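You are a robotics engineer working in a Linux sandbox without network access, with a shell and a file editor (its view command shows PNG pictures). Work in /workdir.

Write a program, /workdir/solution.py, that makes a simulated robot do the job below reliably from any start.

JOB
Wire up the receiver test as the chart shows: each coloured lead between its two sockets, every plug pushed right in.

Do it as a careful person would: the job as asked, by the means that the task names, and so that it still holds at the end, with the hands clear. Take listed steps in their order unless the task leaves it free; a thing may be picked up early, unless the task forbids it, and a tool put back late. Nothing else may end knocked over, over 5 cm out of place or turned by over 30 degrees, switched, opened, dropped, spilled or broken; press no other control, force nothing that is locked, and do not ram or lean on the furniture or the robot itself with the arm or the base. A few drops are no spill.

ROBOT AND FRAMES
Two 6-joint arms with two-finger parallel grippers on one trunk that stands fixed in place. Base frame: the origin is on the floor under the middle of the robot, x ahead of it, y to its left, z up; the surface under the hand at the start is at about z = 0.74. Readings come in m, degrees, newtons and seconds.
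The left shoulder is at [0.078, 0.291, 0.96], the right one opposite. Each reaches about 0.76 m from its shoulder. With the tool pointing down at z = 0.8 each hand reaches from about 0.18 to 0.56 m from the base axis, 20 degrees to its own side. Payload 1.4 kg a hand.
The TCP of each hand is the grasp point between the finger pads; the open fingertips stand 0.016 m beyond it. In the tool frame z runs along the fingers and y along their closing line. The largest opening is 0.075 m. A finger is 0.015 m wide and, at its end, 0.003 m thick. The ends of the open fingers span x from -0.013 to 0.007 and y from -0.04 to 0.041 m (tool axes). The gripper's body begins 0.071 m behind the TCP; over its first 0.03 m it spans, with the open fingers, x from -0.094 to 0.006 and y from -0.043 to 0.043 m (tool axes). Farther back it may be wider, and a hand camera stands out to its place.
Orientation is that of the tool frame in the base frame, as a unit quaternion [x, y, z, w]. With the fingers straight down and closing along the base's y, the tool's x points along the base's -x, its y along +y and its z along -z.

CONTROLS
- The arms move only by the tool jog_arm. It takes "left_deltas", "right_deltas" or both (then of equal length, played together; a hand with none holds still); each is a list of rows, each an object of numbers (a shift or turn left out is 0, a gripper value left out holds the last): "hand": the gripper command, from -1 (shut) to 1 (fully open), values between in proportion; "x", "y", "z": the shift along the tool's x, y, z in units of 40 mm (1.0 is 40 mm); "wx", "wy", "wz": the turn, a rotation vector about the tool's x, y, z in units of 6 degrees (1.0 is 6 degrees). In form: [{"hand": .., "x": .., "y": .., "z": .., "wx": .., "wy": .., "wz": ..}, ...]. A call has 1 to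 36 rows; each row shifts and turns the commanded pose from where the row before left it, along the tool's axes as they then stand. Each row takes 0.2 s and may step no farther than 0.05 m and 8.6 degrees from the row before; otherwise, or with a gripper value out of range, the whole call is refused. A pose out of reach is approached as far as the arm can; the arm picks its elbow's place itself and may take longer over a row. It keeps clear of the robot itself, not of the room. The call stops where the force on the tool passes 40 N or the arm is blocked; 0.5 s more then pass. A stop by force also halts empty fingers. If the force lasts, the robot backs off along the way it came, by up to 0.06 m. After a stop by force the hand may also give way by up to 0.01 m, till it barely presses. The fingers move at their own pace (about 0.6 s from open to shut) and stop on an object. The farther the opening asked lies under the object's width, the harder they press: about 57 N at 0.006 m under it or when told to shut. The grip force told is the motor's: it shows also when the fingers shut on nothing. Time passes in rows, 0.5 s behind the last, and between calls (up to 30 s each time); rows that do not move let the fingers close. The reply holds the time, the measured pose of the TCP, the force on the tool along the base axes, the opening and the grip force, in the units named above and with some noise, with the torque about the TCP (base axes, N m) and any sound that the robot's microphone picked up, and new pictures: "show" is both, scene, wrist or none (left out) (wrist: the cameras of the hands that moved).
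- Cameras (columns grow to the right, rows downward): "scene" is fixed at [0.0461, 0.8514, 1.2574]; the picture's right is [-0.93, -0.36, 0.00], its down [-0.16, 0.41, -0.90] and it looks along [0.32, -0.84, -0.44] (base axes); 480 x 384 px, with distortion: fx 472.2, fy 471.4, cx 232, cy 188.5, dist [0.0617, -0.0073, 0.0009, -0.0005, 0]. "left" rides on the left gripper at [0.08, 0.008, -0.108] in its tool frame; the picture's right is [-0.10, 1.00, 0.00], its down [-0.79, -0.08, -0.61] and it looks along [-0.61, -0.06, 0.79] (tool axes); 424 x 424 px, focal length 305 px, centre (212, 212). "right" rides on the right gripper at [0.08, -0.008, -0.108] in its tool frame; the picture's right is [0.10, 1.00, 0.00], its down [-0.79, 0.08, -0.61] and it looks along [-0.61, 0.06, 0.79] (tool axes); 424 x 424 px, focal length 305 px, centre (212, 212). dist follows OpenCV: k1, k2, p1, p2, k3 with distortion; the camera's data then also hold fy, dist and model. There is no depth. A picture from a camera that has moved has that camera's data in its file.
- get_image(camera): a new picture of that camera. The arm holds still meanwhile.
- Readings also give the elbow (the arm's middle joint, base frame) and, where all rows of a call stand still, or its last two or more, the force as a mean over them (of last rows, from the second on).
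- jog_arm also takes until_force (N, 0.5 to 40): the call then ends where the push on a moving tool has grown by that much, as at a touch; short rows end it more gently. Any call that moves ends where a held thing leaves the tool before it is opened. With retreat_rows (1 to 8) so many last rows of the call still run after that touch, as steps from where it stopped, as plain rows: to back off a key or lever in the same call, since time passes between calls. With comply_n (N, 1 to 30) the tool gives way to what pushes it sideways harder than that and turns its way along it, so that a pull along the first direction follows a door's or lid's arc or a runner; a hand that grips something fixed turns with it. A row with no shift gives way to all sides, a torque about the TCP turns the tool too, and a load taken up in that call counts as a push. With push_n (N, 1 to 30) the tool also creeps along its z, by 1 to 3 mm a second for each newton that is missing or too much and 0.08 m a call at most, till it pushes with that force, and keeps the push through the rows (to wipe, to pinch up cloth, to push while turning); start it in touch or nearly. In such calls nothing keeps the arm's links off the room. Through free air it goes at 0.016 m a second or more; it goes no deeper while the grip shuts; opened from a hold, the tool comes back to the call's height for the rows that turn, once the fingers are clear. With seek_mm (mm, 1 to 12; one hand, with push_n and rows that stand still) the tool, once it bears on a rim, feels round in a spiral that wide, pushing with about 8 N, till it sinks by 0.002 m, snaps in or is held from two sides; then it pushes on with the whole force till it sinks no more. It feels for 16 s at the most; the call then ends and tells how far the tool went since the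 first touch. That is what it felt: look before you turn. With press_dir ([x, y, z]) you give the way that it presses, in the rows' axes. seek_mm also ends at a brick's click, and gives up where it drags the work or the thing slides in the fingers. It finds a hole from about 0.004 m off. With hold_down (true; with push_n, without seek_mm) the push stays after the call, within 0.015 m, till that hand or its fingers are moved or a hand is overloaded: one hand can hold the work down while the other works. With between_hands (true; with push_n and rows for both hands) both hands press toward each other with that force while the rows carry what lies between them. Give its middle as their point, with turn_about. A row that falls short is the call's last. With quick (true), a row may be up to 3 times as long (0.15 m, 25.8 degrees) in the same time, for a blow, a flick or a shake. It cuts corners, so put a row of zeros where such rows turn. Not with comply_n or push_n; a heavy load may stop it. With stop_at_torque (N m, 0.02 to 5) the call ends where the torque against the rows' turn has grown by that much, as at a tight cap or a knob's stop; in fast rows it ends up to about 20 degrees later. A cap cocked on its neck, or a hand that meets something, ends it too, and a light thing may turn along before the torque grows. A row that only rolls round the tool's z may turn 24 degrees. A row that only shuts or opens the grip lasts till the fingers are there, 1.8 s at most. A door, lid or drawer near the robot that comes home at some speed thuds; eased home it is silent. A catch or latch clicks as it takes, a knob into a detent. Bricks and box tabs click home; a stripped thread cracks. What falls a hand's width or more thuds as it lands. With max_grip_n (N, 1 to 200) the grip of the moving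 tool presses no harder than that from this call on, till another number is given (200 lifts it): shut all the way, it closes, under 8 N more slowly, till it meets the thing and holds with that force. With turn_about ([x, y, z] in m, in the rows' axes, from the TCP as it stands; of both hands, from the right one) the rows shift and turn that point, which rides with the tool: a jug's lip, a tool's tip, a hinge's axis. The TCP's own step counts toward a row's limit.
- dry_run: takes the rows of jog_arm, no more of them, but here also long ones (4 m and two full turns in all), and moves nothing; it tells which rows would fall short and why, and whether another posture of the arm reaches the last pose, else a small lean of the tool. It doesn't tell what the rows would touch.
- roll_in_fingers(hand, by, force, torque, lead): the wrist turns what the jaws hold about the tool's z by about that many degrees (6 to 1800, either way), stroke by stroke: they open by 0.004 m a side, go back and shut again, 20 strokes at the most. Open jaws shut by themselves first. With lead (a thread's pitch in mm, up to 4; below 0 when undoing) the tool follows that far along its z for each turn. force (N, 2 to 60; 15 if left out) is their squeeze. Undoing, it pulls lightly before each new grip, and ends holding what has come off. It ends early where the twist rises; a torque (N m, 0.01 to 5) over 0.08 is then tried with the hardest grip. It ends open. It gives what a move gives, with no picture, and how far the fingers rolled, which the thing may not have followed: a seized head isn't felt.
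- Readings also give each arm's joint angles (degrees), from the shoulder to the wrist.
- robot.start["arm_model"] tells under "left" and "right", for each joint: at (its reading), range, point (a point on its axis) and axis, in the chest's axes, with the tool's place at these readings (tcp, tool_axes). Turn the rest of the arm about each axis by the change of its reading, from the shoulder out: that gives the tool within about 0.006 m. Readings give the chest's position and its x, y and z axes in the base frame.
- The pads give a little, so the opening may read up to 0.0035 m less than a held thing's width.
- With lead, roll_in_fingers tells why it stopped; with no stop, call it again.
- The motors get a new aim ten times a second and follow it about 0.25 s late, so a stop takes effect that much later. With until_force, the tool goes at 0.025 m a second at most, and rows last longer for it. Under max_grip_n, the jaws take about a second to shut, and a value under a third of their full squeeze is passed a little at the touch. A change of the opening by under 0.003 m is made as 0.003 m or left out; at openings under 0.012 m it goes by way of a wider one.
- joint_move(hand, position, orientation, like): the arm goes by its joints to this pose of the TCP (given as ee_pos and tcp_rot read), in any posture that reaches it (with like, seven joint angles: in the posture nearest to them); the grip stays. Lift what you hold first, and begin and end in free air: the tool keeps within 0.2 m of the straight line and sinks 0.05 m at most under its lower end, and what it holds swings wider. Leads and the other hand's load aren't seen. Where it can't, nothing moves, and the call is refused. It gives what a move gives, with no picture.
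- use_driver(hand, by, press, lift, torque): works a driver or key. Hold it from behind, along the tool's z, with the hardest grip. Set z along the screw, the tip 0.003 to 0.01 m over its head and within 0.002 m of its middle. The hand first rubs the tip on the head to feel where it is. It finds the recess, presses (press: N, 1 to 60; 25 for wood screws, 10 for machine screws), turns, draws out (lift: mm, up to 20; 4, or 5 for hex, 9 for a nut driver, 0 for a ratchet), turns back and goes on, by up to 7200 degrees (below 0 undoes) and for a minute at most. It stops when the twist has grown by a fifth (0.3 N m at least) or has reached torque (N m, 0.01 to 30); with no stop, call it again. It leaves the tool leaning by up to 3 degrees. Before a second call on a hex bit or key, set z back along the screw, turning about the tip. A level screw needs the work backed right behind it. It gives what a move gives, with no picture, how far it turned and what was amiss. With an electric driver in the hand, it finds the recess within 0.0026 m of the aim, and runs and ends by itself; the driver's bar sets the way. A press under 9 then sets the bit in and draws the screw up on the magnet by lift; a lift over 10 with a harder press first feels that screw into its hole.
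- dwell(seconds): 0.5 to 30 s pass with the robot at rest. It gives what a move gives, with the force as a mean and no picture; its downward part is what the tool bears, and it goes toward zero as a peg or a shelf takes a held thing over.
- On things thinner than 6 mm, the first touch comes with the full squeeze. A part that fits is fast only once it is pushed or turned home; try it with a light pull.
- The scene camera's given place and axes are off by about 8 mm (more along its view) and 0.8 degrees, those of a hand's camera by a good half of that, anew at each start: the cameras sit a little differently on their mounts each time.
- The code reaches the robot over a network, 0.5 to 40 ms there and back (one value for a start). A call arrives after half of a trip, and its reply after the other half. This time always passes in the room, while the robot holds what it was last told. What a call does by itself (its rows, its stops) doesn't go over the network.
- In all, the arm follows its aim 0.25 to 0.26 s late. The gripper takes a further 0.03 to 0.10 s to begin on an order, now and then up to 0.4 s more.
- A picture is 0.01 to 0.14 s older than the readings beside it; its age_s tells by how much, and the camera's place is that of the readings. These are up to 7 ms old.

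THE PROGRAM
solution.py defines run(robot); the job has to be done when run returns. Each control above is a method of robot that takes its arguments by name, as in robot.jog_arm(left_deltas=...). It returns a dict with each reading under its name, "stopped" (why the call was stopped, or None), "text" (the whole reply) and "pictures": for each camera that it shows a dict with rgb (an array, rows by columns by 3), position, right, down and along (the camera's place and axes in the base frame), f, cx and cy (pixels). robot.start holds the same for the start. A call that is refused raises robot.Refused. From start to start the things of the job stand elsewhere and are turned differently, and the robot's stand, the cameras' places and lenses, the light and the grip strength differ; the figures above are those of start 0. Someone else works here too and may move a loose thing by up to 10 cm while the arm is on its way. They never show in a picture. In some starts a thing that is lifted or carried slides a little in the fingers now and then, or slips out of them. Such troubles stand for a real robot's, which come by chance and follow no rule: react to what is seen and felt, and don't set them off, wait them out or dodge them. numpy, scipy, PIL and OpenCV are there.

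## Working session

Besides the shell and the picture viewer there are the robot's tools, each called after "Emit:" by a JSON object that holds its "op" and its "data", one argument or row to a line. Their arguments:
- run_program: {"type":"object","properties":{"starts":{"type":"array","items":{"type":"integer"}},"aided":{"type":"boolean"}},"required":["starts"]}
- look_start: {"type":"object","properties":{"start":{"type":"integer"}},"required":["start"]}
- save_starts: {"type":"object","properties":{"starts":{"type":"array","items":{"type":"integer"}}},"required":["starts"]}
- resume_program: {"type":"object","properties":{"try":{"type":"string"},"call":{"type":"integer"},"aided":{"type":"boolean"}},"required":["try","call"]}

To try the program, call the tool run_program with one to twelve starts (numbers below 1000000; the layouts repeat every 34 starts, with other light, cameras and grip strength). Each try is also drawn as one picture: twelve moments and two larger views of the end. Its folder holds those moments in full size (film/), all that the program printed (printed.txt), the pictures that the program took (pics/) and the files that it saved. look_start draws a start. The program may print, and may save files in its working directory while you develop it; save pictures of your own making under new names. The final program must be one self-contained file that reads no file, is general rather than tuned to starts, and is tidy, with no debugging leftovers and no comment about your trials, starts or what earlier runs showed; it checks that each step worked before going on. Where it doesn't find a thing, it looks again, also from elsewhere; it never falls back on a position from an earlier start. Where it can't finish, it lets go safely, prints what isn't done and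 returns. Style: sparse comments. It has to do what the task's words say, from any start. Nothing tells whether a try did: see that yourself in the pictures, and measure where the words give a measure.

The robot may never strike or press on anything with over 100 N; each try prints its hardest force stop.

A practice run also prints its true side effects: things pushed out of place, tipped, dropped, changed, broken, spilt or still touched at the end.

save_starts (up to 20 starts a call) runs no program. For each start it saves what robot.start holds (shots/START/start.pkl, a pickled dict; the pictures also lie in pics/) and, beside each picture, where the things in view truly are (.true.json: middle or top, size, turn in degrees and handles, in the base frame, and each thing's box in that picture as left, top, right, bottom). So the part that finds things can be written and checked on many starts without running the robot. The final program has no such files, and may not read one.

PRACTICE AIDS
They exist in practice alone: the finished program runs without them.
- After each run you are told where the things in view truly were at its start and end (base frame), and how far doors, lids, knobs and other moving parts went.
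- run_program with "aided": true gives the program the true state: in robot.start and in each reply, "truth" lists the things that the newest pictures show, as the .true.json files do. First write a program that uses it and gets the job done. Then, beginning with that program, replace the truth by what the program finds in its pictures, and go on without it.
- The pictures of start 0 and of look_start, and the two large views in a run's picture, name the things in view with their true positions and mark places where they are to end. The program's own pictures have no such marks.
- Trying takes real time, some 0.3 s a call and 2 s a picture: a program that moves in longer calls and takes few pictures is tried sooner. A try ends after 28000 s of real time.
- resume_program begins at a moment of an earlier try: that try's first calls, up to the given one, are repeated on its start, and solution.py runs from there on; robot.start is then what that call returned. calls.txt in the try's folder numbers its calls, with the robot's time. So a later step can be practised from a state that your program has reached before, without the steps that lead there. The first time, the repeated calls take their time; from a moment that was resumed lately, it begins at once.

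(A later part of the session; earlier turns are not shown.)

```bash
cd /workdir; cat src/j_job.py
```

```text
Plug = namedtuple('Plug', 'colour T')
INSERTING = (grip(38, -0.0085), grip(34, -0.0075))
OUTLOOKS = ((-0.11, 0.155, 0.16, 0), (-0.12, 0.23, 0.17, 0), (-0.1, 0.1, 0.15, 5), (-0.16, 0.2, 0.18, 0))
SHIFTING = [grip(pitch, tip) for pitch in (38, 30, 20, 10, 0, -12) for tip in (-0.004, 0.003, -0.009)]


class Bench:
    def __init__(self, robot):
        self.arms = [Arm(robot, 'left'), Arm(robot, 'right')]
        self.wiring, self.loose, self.seated = {}, [], {}
        self.home, self.pushes = set(), np.zeros(12)

    def park(self):
        move_both({arm: [inv(arm.board) @ hand_pose([0.29, 0.31 * arm.sign, 0.95], 20)] for arm in self.arms})

    def find_board(self):
        move_both({arm: [raised(arm.read, 0.98)] for arm in self.arms})
        given, found = {}, {}
        for y, z, pitch in ((0.13, 0.94, 37), (0.2, 0.99, 30), (0.11, 0.92, 46), (0.25, 0.95, 38)):
            move_both({arm: [hand_pose([0.31, y * arm.sign, z], pitch)] for arm in self.arms}, look=True)
            for arm in self.arms:
                view = arm.picture()
                board = search_board(view)
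                camera, given[arm] = view.T, inv(arm.read) @ view.T
                if arm.mount is None:
                    arm.mount = find_mount([view], given[arm])
                if board is not None and arm.mount is not None:
                    found[arm] = inv(board) @ camera @ inv(arm.mount), arm.q
                trace('search', arm.side, board is not None, arm.mount is not None, view=view)
            if len(found) == 2 and all(np.array_equal(q, arm.q) for arm, (_, q) in found.items()):
                break
        else:
            raise Setback('the instruments were not found')
        boards = [arm.read @ inv(tool) for arm, (tool, _) in found.items()]
        x, y, _ = np.mean(boards, 0)[:3, 3]
        for arm, (tool, _) in found.items():
            arm.board = pose([x, y, MAT_HEIGHT], turn('z', np.mean([heading(board) for board in boards])))
            arm.learn(tool)

    def read_chart(self):
        """Looks at the chart from several places until two readings agree."""
        readings = []
        for y, yaw, pitch in itertools.product((0.1, 0.14), (0, -14, 14), (64, 70)):
            move_both({arm: [hand_pose([-0.05, y * arm.sign, 0.21], pitch, yaw)] for arm in self.arms}, look=True)
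            for arm in self.arms:
                view = arm.picture()
                wiring = chart_wiring(view)
                trace('chart', arm.side, wiring, view=view)
                if wiring and wiring in readings:
                    self.wiring = wiring
                    return
                readings.append(wiring)
        raise Setback('the chart could not be read')

    def open_sockets(self, colour):
        return [socket for socket in self.wiring[colour] if socket not in self.seated]

    def lead_of(self, socket):
        return next(colour for colour, sockets in self.wiring.items() if socket in sockets)

    def plugs(self, colour):
        return [plug for plug in self.loose if plug.colour == colour]

    def check_sockets(self, view, evidence):
        for colour, sockets in self.wiring.items():
            for socket in sockets:
                if view.fixed and view.sees(view.project(SOCKETS[socket] - [[0, 0, 0], [0.04, 0, 0]]), 10).all():
                    sure, T = plug_in_socket(view, view.shares[colour], colour, socket)
                    evidence[socket] = max(sure, evidence.get(socket, 0))
                    if sure > 0.9:
                        self.seated.setdefault(socket, T)
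        for socket, sure in evidence.items():
            if sure <= 0.9:
                self.seated.pop(socket, None)

    def find_loose(self, views):
        """Notes the plugs on the mat; tells whether all are accounted for beyond doubt."""
        sightings = []
        for view in views:
            for T in self.seated.values():
                draw_plug(view.hidden, view, T, grown=0.002)
            for colour in filter(self.open_sockets, self.wiring):
                sightings += [(sure - abs(T[1, 3] - view.T[1, 3]) - 0.5 * (not view.fixed), Plug(colour, T))
                              for sure, T in lying_plugs(view, view.shares, colour)]
        self.loose, doubts = [], False
        for sure, plug in sorted(sightings, key=lambda s: -s[0]):
            known = self.plugs(plug.colour)
            if (sure > 2.9 and len(known) < len(self.open_sockets(plug.colour))
                    and not any(same_plug(plug.T, other.T) for other in known)):
                self.loose.append(plug)
                doubts = sure < 3.4
        trace('survey', doubts, *['%s %.0f,%.0f,%.0f' % (p.colour[:3], *p.T[:2, 3] * 1000, heading(p.T)) for p in sorted(self.loose, key=lambda p: -p.T[1, 3])])
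        return len(self.loose) + len(self.seated) == 12 and not doubts

    def survey(self):
        """Looks at the sockets and the mat, from more places if plugs are missing."""
        views, evidence = [], {}
        for x, y, z, pitch in OUTLOOKS:
            move_both({arm: [hand_pose([x, y * arm.sign, z], pitch)] for arm in self.arms}, look=True)
            for arm in self.arms:
                view = arm.look()
                view.shares = colour_shares(view)
                self.check_sockets(view, evidence)
                views.append(view)
            trace('sockets', *['%d:%.1f' % e for e in sorted(evidence.items())])
            if self.find_loose(views) and (self.loose or len(evidence) == 12):
                break
        self.home &= set(self.seated)
        self.park()

    def obstacles(self, plug):
        """Points along the sides of the other plugs and the near part of their cords."""
        body = [[x, y, 0] for x in np.linspace(PLUG_REAR, PLUG_FRONT, 8) for y in (-PLUG_HALF, PLUG_HALF)]
        cord = [[x, y, 0] for x in np.arange(-0.085, PLUG_REAR, 0.004) for y in (-0.003, 0.003)]
        others = [other.T for other in self.loose] + list(self.seated.values())
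        return np.vstack([place(T, body + cord) for T in others if T is not plug.T] + [np.ones(3)])

    def order(self):
        """The middle leads go first, and inner ones before those that span them."""
        ends = {colour: SOCKET_Y[list(sockets)] for colour, sockets in self.wiring.items()}
        return sorted(ends, key=lambda colour: abs(ends[colour].sum()) + np.ptp(ends[colour]) - 0.01 * ends[colour].sum())

    def shade(self, y, colours):
        """How far a plug at y would lie under the cords of these leads, once they are plugged in."""
        spans = [SOCKET_Y[list(self.wiring[colour])] for colour in colours]
        return sum(np.maximum(0, np.minimum(y - span.min(), span.max() - y) + ELBOW_ROOM) for span in spans)

    def crowding(self, y, colour):
        return sum(np.maximum(0, ELBOW_ROOM - np.abs(y - plug.T[1, 3])) for plug in self.loose if plug.colour != colour)

    def arms_for(self, *ys):
        return sorted(self.arms, key=lambda arm: -arm.sign * (np.mean(ys) + arm.board[1, 3]))

    def can_pick(self, arm, T, hold):
        goal = T @ hold
        return clears_boxes(goal) and arm.reaches([raised(goal, TRAVEL_Z), shifted(goal, [-0.003, 0, -0.002])])

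    def way_in(self, T, socket):
        """An arm and a grip that take a plug from T into the socket, or None."""
        for hold, arm in itertools.product(INSERTING, self.arms_for(T[1, 3], SOCKET_Y[socket])):
            goals = [pose(SOCKETS[socket] + d) @ hold for d in ([TOUCHING - 0.004, 0, 0.03], [HOME + 0.005, 0, 0])]
            if self.can_pick(arm, T, hold) and arm.reaches(goals, PUSH_FORCE + 2):
                return arm, hold
        return None

    def shift(self, plug, spot):
        """Lays a plug at another spot of the mat; tells whether an arm could reach both."""
        for hold, arm in itertools.product(SHIFTING, self.arms_for(plug.T[1, 3], spot[1, 3])):
            for tilt in (0, 8, 16):
                rest = shifted(spot, [0, 0, 0.0004 * tilt]) @ pose([0, 0, 0], turn('y', -tilt))
                if clears_boxes(rest @ hold):
                    if self.can_pick(arm, plug.T, hold) and self.can_pick(arm, rest, hold):
                        trace('SHIFT', plug.colour, np.round(plug.T[:2, 3] * 1000), np.round(spot[:2, 3] * 1000), arm.side, tilt)
                        self.handle(arm, plug, hold, lay, rest @ hold)
                        return True
                    break
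        return False

    def spots(self, y, socket):
        """Spots at y from which a plug can be taken to its socket; beside another plug it is best set ahead."""
        close = [plug for plug in self.loose if 0.01 < abs(plug.T[1, 3] - y) < 0.03 and plug.colour != self.lead_of(socket)]
        for x in (-0.04, -0.062) if close else (-0.062, -0.05, -0.039):
            spot = pose([x, y, REST_Z])
            if self.way_in(shifted(spot, [-0.005, 0, 0]), socket):
                yield spot

    def make_room(self, colour, earlier):
        """Moves a plug of this lead from under where the earlier leads will hang; tells whether it did."""
        plugs = sorted(self.plugs(colour), key=lambda plug: plug.T[1, 3])
        now = np.array([plug.T[1, 3] for plug in plugs])
        ys = np.r_[now, np.arange(-0.32, 0.321, 0.002)]
        pairs = np.stack(np.meshgrid(ys, ys), -1).reshape(-1, 2)
        width = pairs[:, 1] - pairs[:, 0]
        pinch = np.c_[self.shade(pairs, earlier), self.crowding(pairs, colour), np.clip(width, ELBOW_ROOM, 0.12) - width]
        pair = pairs[((pinch ** 2).sum(1) / 0.0006 + (np.abs(pairs - now) + 0.05 * (pairs != now)).sum(1)).argmin()]
        k = int(pair[1] > now[1] or pair[0] == now[0])
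        socket = self.wiring[colour][1 - k]
        return pair[k] != now[k] and any(self.shift(plugs[k], spot) for spot in self.spots(pair[k], socket))

    def next_plug(self, colour):
        plugs, sockets = sorted(self.plugs(colour), key=lambda plug: -plug.T[1, 3]), self.open_sockets(colour)
        if len(plugs) < 2:
            return plugs[0], min(sockets, key=lambda socket: abs(SOCKET_Y[socket] - plugs[0].T[1, 3]))

        def strain(k, j):
            apart = (SOCKET_Y[sockets[j]] - plugs[1 - k].T[1, 3]) * (1 - 2 * k)
            return max(0, apart - 0.1) + 0.05 * (k != j) + (apart < 0.025)

        k, j = min(itertools.product((0, 1), (0, 1)), key=lambda kj: strain(*kj))
        return plugs[k], sockets[j]

    def handle(self, arm, plug, hold, action, goal):
        """Picks a loose plug and lays or seats it; if that fails, it is laid back."""
        pick(arm, plug, hold, self.obstacles(plug))
        try:
            return action(arm, plug.colour, goal)
        except Setback:
            if arm.holding:
                lay(arm, plug.colour, shifted(plug.T @ hold, [0, 0, 0.003]))
            raise

    def leave_in(self, arm, socket, snapped):
        self.seated[socket] = pose(SOCKETS[socket] + [HOME, 0, 0])
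        if snapped:
            self.home.add(socket)
        let_go(arm, look=not snapped)
        if not snapped:
            view, colour = arm.look(), self.lead_of(socket)
            self.seated[socket] = plug_in_socket(view, colour_shares(view)[colour], colour, socket)[1]
            trace('inspect', socket, np.round(self.seated[socket][:3, 3] * 1000, 1), draw=(view, self.seated[socket]))

    def push_again(self, socket):
        plug = Plug(self.lead_of(socket), self.seated[socket])
        self.pushes[socket] += 1
        arm, hold = self.way_in(plug.T, socket) or (self.arms_for(SOCKET_Y[socket])[0], INSERTING[0])
        trace('AGAIN', socket, arm.side)
        pick(arm, plug, hold, self.obstacles(plug))
        self.leave_in(arm, socket, push_home(arm, plug.colour, socket, *pin_tip(arm, plug.colour, socket))[0])

    def step(self):
        for socket in self.seated:
            if socket not in self.home and self.pushes[socket] < 5:
                return self.push_again(socket)
        order = self.order()
        todo = [colour for colour in order if self.open_sockets(colour) and self.plugs(colour)]
        if not todo:
            raise Setback('no loose plug in sight')
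        if len(self.open_sockets(todo[0])) == 2:
            for colour in todo[1:]:
                under = [self.shade(plug.T[1, 3], todo[:1]) > 0.008 for plug in self.plugs(colour)]
                if len(under) == 2 and any(under) and self.make_room(colour, order[:order.index(colour)]):
                    return
        plug, socket = self.next_plug(todo[0])
        way = self.way_in(plug.T, socket)
        if way:
            arm, hold = way
            trace('SEAT', plug.colour, np.round(plug.T[:2, 3] * 1000), round(heading(plug.T)), socket, arm.side)
            self.leave_in(arm, socket, self.handle(arm, plug, hold, seat, socket))
        elif not any(self.shift(plug, spot) for spot in self.spots(plug.T[1, 3], socket)):
            raise Setback('no arm reaches the %s plug' % plug.colour)

    def recover(self):
        for arm in self.arms:
            if arm.tool()[2, 3] < TRAVEL_Z + 0.02:
                try:
                    let_go(arm)
                except Setback:
                    pass

    def work(self):
        self.find_board()
        self.read_chart()
        setbacks = 0
        for _ in range(70):
            self.survey()
            trace('STEP', bench=self)
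            if len(self.home) == 12:
                return
            try:
                self.step()
            except Setback as setback:
                trace('SETBACK', setback)
                self.recover()
                setbacks += 1
                if setbacks > 12:
                    raise


def run(robot):
    bench = Bench(robot)
    try:
        bench.work()
    except Setback as setback:
        print('Stopped:', setback)
    bench.park()
    print('Plugs seated: %d of 12' % len(bench.home))
```

```bash
cd /workdir; cat src/a_geo.py src/b_view.py src/c_panel.py
```

```text
"""Wires up the receiver test.

Board frame: origin on the mat under the middle of the socket row, x into the panels, y to the left, z up.
Plug frame: origin in the middle of the plug, x towards the pin.
"""
import copy
import itertools
import re
from collections import namedtuple

import cv2
import numpy as np
from scipy.ndimage import map_coordinates
from scipy.spatial.transform import Rotation

MAT_HEIGHT = 0.75
SOCKET_Z, SOCKET_RADIUS = 0.052, 0.007
SOCKET_Y = np.array([0.232, 0.192, 0.144, 0.104, 0.064, 0.024, -0.024, -0.064, -0.104, -0.144, -0.192, -0.232])
BOX_Y, BOX_TOP = (0.252, 0.084, -0.084, -0.252), 0.088
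BOX_TINTS = np.array([[-0.28, 0.36], [-0.04, 0.08], [-0.15, -0.15], [0.24, -0.12]])
FINGER = np.array([[-46, 2.2, -30], [-16.5, 0, 1.8], [-4.3, 0, 15.3], [6.7, 0, 16], [6.7, 2.6, 16], [6.5, 7.6, -10.6],
                   [6.7, 19.6, -40]]) / 1000
PLUG_HALF, PLUG_REAR, PLUG_FRONT, PIN_TIP = 0.0057, -0.0178, 0.0131, 0.029
REST_Z = 0.0072
LEAD_TINTS = {'red': (1.04, -0.1), 'yellow': (0.2, -1.12), 'green': (-0.69, -0.5), 'blue': (-0.41, 0.54)}
INKS = {'red': (0.72, 0.33, 0.32), 'black': (0.27, 0.27, 0.27), 'yellow': (0.85, 0.73, 0.39),
        'green': (0.34, 0.59, 0.41), 'blue': (0.32, 0.44, 0.71), 'white': (0.75, 0.75, 0.75)}
LYING = (0.003, 0.003, 1e-5, 1e-4, 1e-4, 0.15)
STIFFNESS = np.array([80, 80, 80, 10, 10, 10])
SLACK = np.radians([0.2, 0.45, 0.4, 0.4, 0.38, 0.27])
ROW_KEYS, ROW_UNITS = ('x', 'y', 'z', 'wx', 'wy', 'wz'), np.repeat([0.04, np.radians(6)], 3)
CAMERA, BASE_FRONT = (0.08, 0, -0.108), 0.193
PUSH_FORCE = 22
WIDEST, RELEASE, ELBOW_ROOM = 0.075, 0.018, 0.025
TRAVEL_Z, CARRY_Z = 0.105, 0.09
STANDOFF, TOUCHING, HOME = -0.046, -0.029, -0.013


def turn(axis, degrees):
    return Rotation.from_euler(axis, degrees, degrees=True).as_matrix()


def rotvec(R):
    return Rotation.from_matrix(R).as_rotvec()


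def pose(p, R=np.eye(3)):
    T = np.eye(4)
    T[:3, :3], T[:3, 3] = R, p
    return T


def place(T, X):
    return np.asarray(X) @ T[:3, :3].T + T[:3, 3]


def shifted(T, d):
    return pose(d) @ T


def about(pivot, step):
    """The motion that turns by step[3:] about the pivot and shifts by step[:3]."""
    R = Rotation.from_rotvec(step[3:]).as_matrix()
    return pose(pivot - R @ pivot + step[:3], R)


def unit(v):
    return v / np.linalg.norm(v, axis=-1, keepdims=True)


def upright(M):
    u, _, vt = np.linalg.svd(M)
    return u @ vt


def heading(T):
    return np.degrees(np.arctan2(T[1, 0], T[0, 0]))


def wrap(degrees):
    return (degrees + 180) % 360 - 180


def hand_pose(p, pitch, yaw=0.0):
    """Fingers down, leaning forward by pitch."""
    return pose(p, turn('z', yaw) @ turn('y', 180 - pitch))


inv = np.linalg.inv


class View:
    """A wrist picture; T is the camera's pose, in the base frame until it is fixed on the board."""

    def __init__(self, picture):
        self.rgb = np.asarray(picture['rgb'])[..., :3]
        self.smooth = cv2.GaussianBlur(self.rgb.astype(np.float32), (0, 0), 0.7) + 10
        self.log = np.log(self.smooth)
        self.f, self.centre = picture['f'], np.array([picture['cx'], picture['cy']]) - 0.5
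        self.size = np.array(self.rgb.shape[1::-1])
        self.T = pose(picture['position'], upright(np.array([picture[k] for k in ('right', 'down', 'along')]).T))
        self.hidden = np.zeros(self.rgb.shape[:2], np.uint8)

    def seen_from(self, frame):
        other = copy.copy(self)
        other.T = inv(frame) @ self.T
        return other

    def project(self, X):
        c = (np.asarray(X) - self.T[:3, 3]) @ self.T[:3, :3]
        return c[..., :2] / np.maximum(c[..., 2:], 1e-3) * self.f + self.centre

    def on_plane(self, uv, axis, level):
        uv = np.asarray(uv, float)
        rays = np.concatenate([(uv - self.centre) / self.f, np.ones_like(uv[..., :1])], -1) @ self.T[:3, :3].T
        reach = (level - self.T[axis, 3]) / (rays[..., axis:axis + 1] + 1e-12)
        return self.T[:3, 3] + rays * np.where(reach > 0, reach, 100)

    def lookup(self, image, uv):
        u, v = np.moveaxis(np.clip(np.round(uv), 0, self.size - 1).astype(int), -1, 0)
        return image[v, u]

    def sees(self, uv, margin=2):
        return ((uv >= margin) & (uv <= self.size - 1 - margin)).all(-1) & (self.lookup(self.hidden, uv) == 0)

    def edges(self, X, outward):
        """Picture points and normals of outline points; outward holds each one's tangent and outer side."""
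        uv = self.project(X)
        t, o = (self.project(X + 1e-4 * outward[:, k]) - uv for k in (0, 1))
        n = unit(t[:, ::-1] * [1, -1] + 1e-12)
        return uv, n * np.sign((n * o).sum(1))[:, None]


def best_shift(view, image, uv, n, reach, cap=0.1):
    """The shift in pixels that lays an outline on the picture's edges."""
    gy, gx = np.gradient(np.log(cv2.GaussianBlur(image, (0, 0), 1.0)))
    steps = np.arange(-reach, reach + 1, 2)
    shifts = np.stack(np.meshgrid(steps, steps), -1).reshape(-1, 2)
    at = uv + shifts[:, None]
    rise = view.lookup(gx, at) * n[:, 0] + view.lookup(gy, at) * n[:, 1]
    score = (np.clip(rise, -cap / 2, cap) * view.sees(at)).sum(1)
    return shifts[np.argmax(score * (1 - 0.15 * (shifts ** 2).sum(1) / reach ** 2))]


def align(layers, outline, T, pivot, sigma, reaches, start=(0,) * 6, floor=0.03):
    """Fits an object's pose T so that its outline lies where each (view, image) layer rises outward.

    Returns the pose and, for the last view, the outline points that found their edge, and how many were in sight.
    """
    step, firmness = np.r_[start, 0.0], 1 / np.square(np.r_[sigma, 0.1])
    for reach in reaches:
        found = []
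        offsets = np.arange(-reach - 0.5, reach + 0.51, 0.25)
        moved = about(pivot, step[:6]) @ T
        for view, image in layers:
            X, outward = outline(view, moved)
            uv, n = view.edges(X, outward)
            seen = view.sees(uv, reach + 1)
            X, uv, n = X[seen], uv[seen], n[seen]
            at = uv[:, None] + n[:, None] * offsets[:, None]
            profile = map_coordinates(image, [at[..., 1], at[..., 0]], order=3, mode='nearest', prefilter=False)
            rise = 4 * np.gradient(profile, axis=1) / profile.mean(1, keepdims=True)
            peak = (rise * (1 - 0.3 * (reach > 2) * (offsets / reach) ** 2)).argmax(1)
            good = (peak > 0) & (peak < len(offsets) - 1) & (rise.max(1) > floor)
            found.append((view, place(inv(moved), X[good]), (uv + n * offsets[peak][:, None])[good], n[good]))
        for _ in range(3):
            H, b = np.diag(firmness), -step * firmness
            for view, local, target, n in found:
                X = place(about(pivot, step[:6]) @ T, local)
                c = (X - view.T[:3, 3]) @ view.T[:3, :3]
                g = np.c_[n, -(n * c[:, :2]).sum(1) / c[:, 2]] * (view.f / c[:, 2:]) @ view.T[:3, :3].T
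                J = np.c_[g, np.cross(X - pivot - step[:3], g), np.ones(len(X))]
                miss = ((target - view.project(X)) * n).sum(1) - step[6]
                weight = 1 / (1 + (3.5 * miss / reach) ** 2) ** 2
                H, b = H + J.T @ (J * weight[:, None]), b + J.T @ (weight * miss)
            step = step + np.linalg.solve(H, b)
    return about(pivot, step[:6]) @ T, local[np.abs(miss) < 0.7], int(seen.sum())


def rigid(X, outward):
    return lambda view, T: (place(T, X), outward @ T[:3, :3].T)


def panel_edges():
    X, normals = [], []
    for y, a in itertools.product(SOCKET_Y, np.arange(16) * np.pi / 8):
        n = np.array([0, np.cos(a), np.sin(a)])
        X.append([0, y, SOCKET_Z] + SOCKET_RADIUS * n)
        normals.append(n)
    for y, side in itertools.product(BOX_Y, (-1, 1)):
        X += [[0, y + t, 0.0449 + side * 0.0382] for t in np.linspace(-0.07, 0.07, 24)]
        X += [[0, y + side * 0.0751, z] for z in np.linspace(0.012, 0.078, 12)]
        normals += [[0, 0, -side]] * 24 + [[0, -side, 0]] * 12
    normals = np.array(normals, float)
    return np.array(X, float), np.stack([np.cross(normals, [1, 0, 0]), normals], 1)


PANEL = panel_edges()
SOCKETS = np.c_[np.zeros(12), SOCKET_Y, np.full(12, SOCKET_Z)]


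def round_spots(view, smallest, largest):
    """Middles of the dark round spots in a picture."""
    grey = view.log.mean(-1)
    dark = (grey < cv2.morphologyEx(grey, cv2.MORPH_CLOSE, np.ones((largest, largest))) - 0.35).astype(np.uint8)
    spots = []
    for contour in cv2.findContours(dark, cv2.RETR_LIST, cv2.CHAIN_APPROX_NONE)[0]:
        if len(contour) >= 2 * smallest and cv2.contourArea(contour, True) < 0:
            middle, (a, b), _ = cv2.fitEllipse(contour)
            if smallest < a and b < min(largest, 2 * a) and abs(cv2.contourArea(contour) / (np.pi * a * b / 4) - 1) < 0.06:
                spots.append(middle)
    return np.array(spots).reshape(-1, 2)


def boxes_in_order(view, board):
    for k, y in enumerate(BOX_Y):
        top, face = (view.project(place(board, [[x, y + t, z] for t in np.linspace(-0.06, 0.06, 13)]))
                     for x, z in ((0.004, BOX_TOP), (0, 0.036)))
        seen = view.sees(top) & view.sees(face)
        if seen.sum() > 4:
            r, g, b = np.median(view.lookup(view.log, top[seen]) - view.lookup(view.log, face[seen]), 0)
            if np.linalg.norm(BOX_TINTS - [r - g, b - g], axis=1).argmin() != k:
                return False
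    return True


def search_board(view):
    """The board's pose from a picture alone, or None."""
    spots = round_spots(view, 6, 27)
    guesses = []
    for (a, b), yaw in itertools.product(itertools.permutations(spots, 2), (-9, -3, 3, 9)):
        R = turn('z', yaw)
        rays = np.c_[(np.array([a, b]) - view.centre) / view.f, [1, 1]] @ view.T[:3, :3].T @ R
        rays /= rays[:, :1]
        span = rays[0] - rays[1]
        if span[1] < 4 * abs(span[2]):
            continue
        lean = R @ turn('x', np.degrees(np.arctan2(span[2], span[1])))
        for i, j in itertools.combinations(range(12), 2):
            p = view.T[:3, 3] + R @ rays[0] * (SOCKET_Y[i] - SOCKET_Y[j]) / np.linalg.norm(span) - lean @ SOCKETS[i]
            if abs(p[2] - MAT_HEIGHT) < 0.06:
                uv = view.project(place(pose(p, lean), SOCKETS))
                miss = np.linalg.norm(uv[view.sees(uv, 8), None] - spots, axis=2).min(1)
                guesses.append(((1.5 * np.exp(-(miss / 4) ** 2) - 0.5).sum(), pose(p, lean)))
    for _, T in sorted(guesses, key=lambda g: -g[0])[:30]:
        T, found, seen = align([(view, view.smooth.min(-1))], rigid(*PANEL), T, T[:3, 3], [0.02] * 3 + [0.08] * 3,
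                               (5, 4, 3, 2, 1.5))
        if len(found) > max(100, 0.75 * seen) and boxes_in_order(view, T):
            return T
    return None


def track_board(view, guess):
    """The board's pose near a guess, or None."""
    image, fits = view.smooth.min(-1), []
    X, outward = rigid(*PANEL)(view, guess)
    near = view.sees(view.project(X), -10)
    if near.sum() < 40:
        return None
    pivot = X[near].mean(0)
    scale = (pivot - view.T[:3, 3]) @ view.T[:3, 2] / view.f
    for depth, roll in itertools.product((0, -0.008, 0.008), (0, -0.03, 0.03)):
        start = np.r_[depth * view.T[:3, 2], roll * view.T[:3, 2]]
        shift = best_shift(view, image, *view.edges(place(about(pivot, start), X[near]), outward[near]), 24)
        start[:3] += view.T[:3, :2] @ shift * scale
        T, found, seen = align([(view, image)], rigid(*PANEL), guess, pivot, [0.008] * 3 + [0.03] * 3,
                               (6, 4, 3, 2, 1.5), start)
        fits.append((len(found), seen, T))
        if len(found) > 0.7 * seen:
            break
    count, seen, T = max(fits, key=lambda f: f[0])
    return T if count > max(40, 0.4 * seen) else None


def finger_edges(gap):
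    X, outward = [], []
    for side in (-1, 1):
        corners = (FINGER + [0, gap / 2, 0]) * [1, side, 1]
        for a, b, n in zip(corners, corners[1:], (9, 8, 3, 2, 12, 12)):
            X += [a + (b - a) * t for t in (np.arange(n) + 0.7) / (n + 0.4)]
            outward += [[unit(b - a), side * np.cross(unit(b - a), [-0.5, 0, 0.86])]] * n
    return np.array(X), np.array(outward)


def find_mount(views, given):
    """The camera's true pose on the tool, from the outlines of the fingers; or None."""
    layers = [(view, view.smooth.mean(-1)) for view in views]
    for view in views:
        view.T = given
    fits = []
    for depth in np.arange(-0.016, 0.017, 0.004):
        X, outward = finger_edges(views[0].gap)
        shift = best_shift(*layers[0], *views[0].edges(X + depth * given[:3, 2], outward), 44)
        start = np.r_[given[:3, :3] @ np.r_[shift / views[0].f * 0.13, depth], 0, 0, 0]
        fits.append(align(layers, lambda view, T: rigid(*finger_edges(view.gap))(view, T), np.eye(4), given[:3, 3],
                          [0.01] * 3 + [0.008] * 3, (6, 4, 3, 2, 1.5), start, floor=0.1))
    T, found, seen = max(fits, key=lambda f: len(f[1]))
    return inv(T) @ given if len(found) > 0.7 * seen else None


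def finger_mask(view, tool, gap):
    mask = np.zeros_like(view.hidden)
    outline = np.r_[FINGER, [[0.007, 0.036, -0.06], [-0.046, 0.036, -0.06]]] + [0, gap / 2, 0]
    for side in (-1, 1):
        uv = view.project(place(tool, outline * [1, side, 1]))
        cv2.fillPoly(mask, [np.round(uv).astype(np.int32)], 1)
        mask[int(uv[0, 1]) - 10:] = 1
    return cv2.dilate(mask, np.ones((5, 5)))
```

```bash
cd /workdir; cat src/d_plug.py src/e_chart.py src/f_kin.py dev/trace.py
```

```text
def plug_outline(view, T):
    """The silhouette of a plug's body, a box with rounded edges."""
    rounding, E = 0.0012, np.eye(3)
    half = np.array([(PLUG_FRONT - PLUG_REAR) / 2, PLUG_HALF, PLUG_HALF]) - rounding
    middle = E[0] * (PLUG_FRONT + PLUG_REAR) / 2
    eye = place(inv(T), view.T[:3, 3])
    X, outward = [], []
    for axis, sa, sb in itertools.product(range(3), (-1, 1), (-1, 1)):
        a, b = sa * E[axis - 1], sb * E[axis - 2]
        corner = middle + half * (a + b)
        ray = eye - corner
        if (ray @ a > 0) != (ray @ b > 0):
            n = unit(np.cross(E[axis], ray))
            n *= np.sign(n @ (a + b))
            along = np.linspace(-0.9, 0.9, 8 if axis else 14) * half[axis]
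            X += [corner + t * E[axis] + rounding * n for t in along]
            outward += [[E[axis], n]] * len(along)
    return place(T, X), np.array(outward) @ T[:3, :3].T


def tint(log):
    return log[..., [0, 2]] - log[..., [1]]


def on_mat(view):
    u, v = np.meshgrid(*map(np.arange, view.size))
    x, y, _ = np.moveaxis(view.on_plane(np.stack([u, v], -1), 2, 0), -1, 0)
    return (x < -0.008) & (x > -0.225) & (np.abs(y) < 0.335) & (view.hidden == 0)


def colour_shares(view):
    """How much each pixel looks like each lead's colour, from 0 to 1, judged against the grey mat."""
    mat = on_mat(view)
    grey = np.median(view.log[mat] if mat.sum() > 2000 else view.log.reshape(-1, 3), 0)
    hue = tint(view.log - grey)
    plain = np.clip(2 - np.linalg.norm(hue, axis=-1) / 0.15, 0, 1)
    light = (view.log - grey).mean(-1)
    ground = cv2.medianBlur(np.clip(128 + 100 * light * mat * plain, 0, 255).astype(np.uint8), 91)
    light = light - (ground - 128.0) / 100
    shares = {'black': plain * np.clip((-light - 0.22) / 0.28, 0, 1), 'white': plain * np.clip(light / 0.45, 0, 1)}
    for colour, full in LEAD_TINTS.items():
        share = hue @ full / (np.array(full) @ full)
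        astray = np.linalg.norm(hue - share[..., None] * full, axis=-1)
        shares[colour] = np.clip(share / 0.8, 0, 1) * np.clip(2 - astray / 0.2, 0, 1)
    return shares


def plug_contrast(view, colour):
    """An image in which a plug of this colour is darker than what is around it."""
    if colour in LEAD_TINTS:
        return np.exp(-tint(view.log) @ unit(np.array(LEAD_TINTS[colour])) * 0.5)
    return view.smooth.max(-1) if colour == 'black' else 400 - view.smooth.min(-1)


def fit_plug(view, colour, T, sigma, reaches=(4, 3, 2, 1.5)):
    """Refines a plug's pose; sigma says how far it may shift and turn, in its own axes."""
    layers = [(view.seen_from(T), plug_contrast(view, colour))]
    change, found, seen = align(layers, plug_outline, np.eye(4), np.zeros(3), sigma, reaches, floor=0.015)
    return T @ change, len(found), seen


def draw_plug(image, view, T, origin=0, grown=0.0):
    sides = (-0.0055 - grown, 0.0055 + grown)
    corners = list(itertools.product((PLUG_REAR - 4 * grown, PLUG_FRONT + grown), sides, sides))
    uv = np.clip(view.project(place(T, corners)) - origin, -2000, 2000)
    return cv2.fillConvexPoly(image, cv2.convexHull(np.round(uv * 16).astype(np.int32)), 1, shift=4)


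def tail_share(view, share, T):
    uv = view.project(place(T, [[[x, y, 0] for y in np.linspace(-0.004, 0.004, 9)] for x in np.arange(-0.044, -0.023, 0.004)]))
    return (view.lookup(share, uv) * view.sees(uv)).max(1).mean()


def pin_share(view, T):
    """How clearly a bright pin stands out in front of the plug."""
    uv = view.project(place(T, [[[x, y, 0] for x in np.linspace(0.018, 0.026, 5)] for y in (-0.004, -0.001, 0, 0.001, 0.004)]))
    across = view.lookup(view.log, uv).mean((1, 2))
    return np.clip((across[1:4].max() - max(across[0], across[4])) / 0.15, 0, 1) if view.sees(uv).all() else 0.5


def match_plug(view, own, filled, middle):
    """The lying plug near a spot whose silhouette is best filled and has least of its own colour around it."""
    scale = view.f / ((middle - view.T[:3, 3]) @ view.T[:3, 2])
    half, reach, rim = int(0.028 * scale), int(0.011 * scale), int(0.003 * scale)
    at = np.round(view.project(middle))
    inner, outer = (cv2.getRectSubPix(np.pad(image, 1), (2 * (half + reach) + 1,) * 2, at + 1) for image in (filled, own))
    tries = []
    for yaw in range(-90, 90, 10):
        mask = draw_plug(np.zeros((2 * half + 1,) * 2, np.float32), view, pose(middle, turn('z', yaw)), at - half)
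        ring = cv2.dilate(mask, np.ones((2 * rim + 1,) * 2)) - mask
        match = (cv2.matchTemplate(inner, mask / mask.sum(), cv2.TM_CCORR)
                 - cv2.matchTemplate(outer, ring / ring.sum(), cv2.TM_CCORR))
        _, score, _, shift = cv2.minMaxLoc(match)
        tries.append((score, pose(view.on_plane(view.project(middle) + shift - reach, 2, REST_Z), turn('z', yaw))))
    score, T = max(tries, key=lambda t: t[0])
    ways = T, T @ pose([PLUG_REAR + PLUG_FRONT, 0, 0], turn('z', 180))
    return score, max(ways, key=lambda T: tail_share(view, own, T) + pin_share(view, T))


def lying_plugs(view, shares, colour):
    """The plugs of a colour that lie on the mat, each with a measure of how sure it is."""
    own = (shares[colour] * (view.hidden == 0)).astype(np.float32)
    other = 0.6 * np.max([share for name, share in shares.items() if name != colour], 0).astype(np.float32)
    spots = np.stack(np.meshgrid(np.arange(-0.3, -0.008, 0.002), np.arange(-0.42, 0.42, 0.002), REST_Z), -1)[:, :, 0]
    uv = view.project(spots)
    cover = cv2.blur(view.lookup(own, uv) * view.sees(uv), (5, 5))
    cover[cv2.blur(cover, (19, 19)) > 0.7] = 0
    plugs = []
    for _ in range(24):
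        _, most, _, at = cv2.minMaxLoc(cover)
        if most < 0.6:
            break
        cv2.circle(cover, at, 7, 0, -1)
        score, T = match_plug(view, own, np.maximum(own, other), spots[at[::-1]])
        if score > 0.3:
            T, found, seen = fit_plug(view, colour, T, LYING)
            whole = view.sees(view.project(place(T, [[-0.034, 0, 0], [0.018, 0, 0]]))).all()
            if whole and seen > 30 and T[0, 3] < -0.006:
                inside = own[draw_plug(np.zeros_like(view.hidden), view, T) > 0].mean()
                plugs.append((score + inside + found / seen + tail_share(view, own, T) + pin_share(view, T), T))
    return plugs


def same_plug(a, b):
    return (np.abs(place(inv(b), a[:3, 3])[:2]) < [0.03, 0.009]).all()


def chart_dots(ink):
    """The chart's row of twelve dots, spaced like the sockets and seen in perspective; or None."""
    ink = cv2.GaussianBlur(ink, (0, 0), 2.2)
    (yy, yx), (_, xx) = (np.gradient(g) for g in np.gradient(ink))
    dot = np.sqrt(np.maximum(xx * yy - yx ** 2, 0)) * (xx < 0)
    spots = np.argwhere((dot == cv2.dilate(dot, np.ones((7, 7)))) & (dot > 0.013))[:, ::-1]
    ends = np.array([(a, b) for a, b in itertools.permutations(spots, 2) if a[0] - b[0] > max(90, 2.5 * abs(a[1] - b[1]))])
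    if not len(ends):
        return None
    t, lean = (SOCKET_Y[0] - SOCKET_Y) / np.ptp(SOCKET_Y), np.exp(np.linspace(-0.5, 0.5, 41))[:, None]
    t = (lean * t / (1 - t + lean * t))[..., None]
    rows = np.round(ends[:, 0, None, None] * (1 - t) + ends[:, 1, None, None] * t).astype(int).reshape(-1, 12, 2)
    gaps = (rows[:, 1:] + rows[:, :-1]) // 2
    found = np.minimum(cv2.dilate(dot, np.ones((3, 3))), 0.035)[rows[..., 1], rows[..., 0]]
    score = found.mean(1) + found.min(1) - 0.05 * ink[gaps[..., 1], gaps[..., 0]].mean(1)
    return rows[score.argmax()] if score.max() > 0.02 else None


def chart_wiring(view):
    """The two sockets of each lead, from the colours of the lines that leave the chart's dots; or None."""
    paper = cv2.morphologyEx(view.smooth, cv2.MORPH_CLOSE, np.ones((21, 21)))
    shade, light = view.smooth / paper, paper.mean(-1)
    dots = chart_dots((1 - shade.mean(-1)) * (light > 0.7 * np.percentile(light, 97)))
    if dots is None:
        return None
    u, v = (dots[0] - dots[-1]) / 11
    slants = np.array([[[v + slant * u, slant * v - u]] for slant in np.linspace(-0.6, 0.6, 13)])
    rays = np.median(view.lookup(shade, dots[:, None, None] + slants * np.linspace(0.4, 1.2, 9)[:, None]), 2)
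    miss = rays[np.arange(12), rays.min(-1).argmin(1), None] - list(INKS.values())
    inks = np.linalg.norm(miss - 0.5 * miss.mean(-1, keepdims=True), axis=-1).argmin(1)
    wiring = {colour: tuple(np.flatnonzero(inks == k).tolist()) for k, colour in enumerate(INKS)}
    return wiring if all(len(sockets) == 2 for sockets in wiring.values()) else None


class Chain:
    """One arm's kinematics."""
    JOINTS = [0, 1, 3, 4, 5, 6]

    def __init__(self, model, chest):
        self.zero = np.radians(model['at'])[self.JOINTS]
        self.points = place(chest, np.array(model['point'])[self.JOINTS])
        self.axes = unit(np.array(model['axis'])[self.JOINTS]) @ chest[:3, :3].T
        self.tool = chest @ pose(model['tcp'], upright(np.array(model['tool_axes']).T))

    def forward(self, q):
        T, axes, points = np.eye(4), [], []
        for axis, point, angle in zip(self.axes, self.points, q - self.zero):
            axes.append(T[:3, :3] @ axis)
            points.append(place(T, point))
            T = T @ about(point, np.r_[0, 0, 0, axis * angle])
        T = T @ self.tool
        return T, np.c_[np.cross(axes, T[:3, 3] - points), axes].T

    def solve(self, goal, q):
        for _ in range(20):
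            T, J = self.forward(q)
            miss = np.r_[goal[:3, 3] - T[:3, 3], rotvec(goal[:3, :3] @ T[:3, :3].T)]
            if np.abs(miss).max() < 1e-6:
                break
            step = np.linalg.solve(J.T @ J + 1e-7 * np.eye(6), J.T @ miss)
            q = q + step * min(1, 0.4 / np.abs(step).max())
        return q


import os, pickle, time, traceback
np.set_printoptions(precision=4, suppress=True, linewidth=200)
_T = dict(f=open('log.txt', 'w'), n=0, robot=None, t=0, calls=0, truth=[], t0=time.time(), steps=0)
def trace(*a, view=None, truth=None, draw=None, bench=None):
    a = list(a)
    if view is not None:
        _T['n'] += 1; view.n = _T['n']; os.makedirs('views', exist_ok=True); a.append('#%d' % view.n)
        pickle.dump(dict(f=view.f, rgb=cv2.imencode('.png', view.rgb)[1], T=view.T, tool=getattr(view, 'tool', None), gap=view.gap, truth=_T['truth']), open('views/%03d.pkl' % view.n, 'wb'))
    if draw is not None:
        pickle.dump(draw[1], open('views/%03d.T' % draw[0].n, 'wb'))
    if truth is not None and _T['truth'] and _T.get('B') is not None:
        arm, colour, T = truth
        c = [(place(inv(_T['B']), t['centre']), t) for t in _T['truth'] if t['name'].startswith(colour + ' banana')]
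        if c:
            p, t = min(c, key=lambda c: np.linalg.norm(c[0] - T[:3, 3])); a += ['| true-est', np.round((p - T[:3, 3]) * 1000, 1), t.get('tilt')]
    if bench is not None:
        _T['steps'] += 1
        pickle.dump(dict(seated=bench.seated, home=bench.home, wiring=bench.wiring, arms=[{k: getattr(m, k) for k in ('board', 'offsets', 'error', 'mount', 'spread', 'sag', 'drift', 'aim')} for m in bench.arms], start=_T['start'], B=_T.get('B')), open('state%02d.pkl' % _T['steps'], 'wb'))
        a.append(_T['steps'])
        if _T['steps'] > MAX_STEPS: raise KeyboardInterrupt
    print('%4d %6.1f' % (_T['calls'], _T['t']), *a, file=_T['f'], flush=True)
class _Robot:
    def __init__(s, r): s.r = r; s.start = dict(r.start); s.Refused = r.Refused
    def __getattr__(s, k):
        def f(**kw):
            r = getattr(s.r, k)(**kw); _T['calls'] += 1; _T['t'] = r.get('time', _T['t'])
            if r.get('truth'): _T['truth'] = r['truth']
            if r.get('stopped'): trace('STOPPED', r['stopped'])
            for l in r['text'].split('\n'):
                if l.startswith('heard') or (k != 'dry_run' and 'reach' in l): trace('TEXT', l)
            return r
        return f
def _board(T):
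    V0 = dict(red=(.304, .246), yellow=(.194, .136), black=(.084, .026), blue=(-.026, -.084), green=(-.136, -.194), white=(-.246, -.304)); P, V = [], []
    for c, v in V0.items():
        t = sorted({tuple(t['centre']) for t in T if t['name'] == c + ' banana plug'}, key=lambda t: -t[1])
        if len(t) == 2: P += t; V += v
    if len(P) < 4: return None
    a = np.polyfit(V, np.array(P)[:, :2], 1); u = a[0] / np.linalg.norm(a[0]); n = np.array([u[1], -u[0]])
    return pose(np.r_[a[1] + 0.063 * n, 0.749], turn('z', np.degrees(np.arctan2(n[1], n[0]))))
_run = run
def run(robot):
    r = _Robot(robot)
    if RESUME:
        S = pickle.loads(RESUME); r.start.update(S['start']); _T['B'] = S['B']
        def restore(b):
            b.seated, b.wiring, b.home = S['seated'], S['wiring'], S['home']
            for m, d in zip(b.arms, S['arms']): m.__dict__.update(d)
        Bench.find_board = restore; Bench.read_chart = lambda b: None
    else:
        _T['B'] = _board(r.start.get('truth') or [])
    _T['start'] = {k: r.start[k] for k in ('arm_model', 'chest position', 'chest axes')}
    try: _run(r)
    except KeyboardInterrupt: print('step limit')
    except Exception: trace(traceback.format_exc()); print(traceback.format_exc()[-500:])
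    if _T['truth'] and _T.get('B') is not None: trace('FINAL', *['%s%s' % (t['name'][:3], np.round(place(inv(_T['B']), t['centre']) * 1000).astype(int).tolist()) for t in _T['truth'] if 'banana' in t['name']])
    trace('END real %.0f s' % (time.time() - _T['t0']))
```

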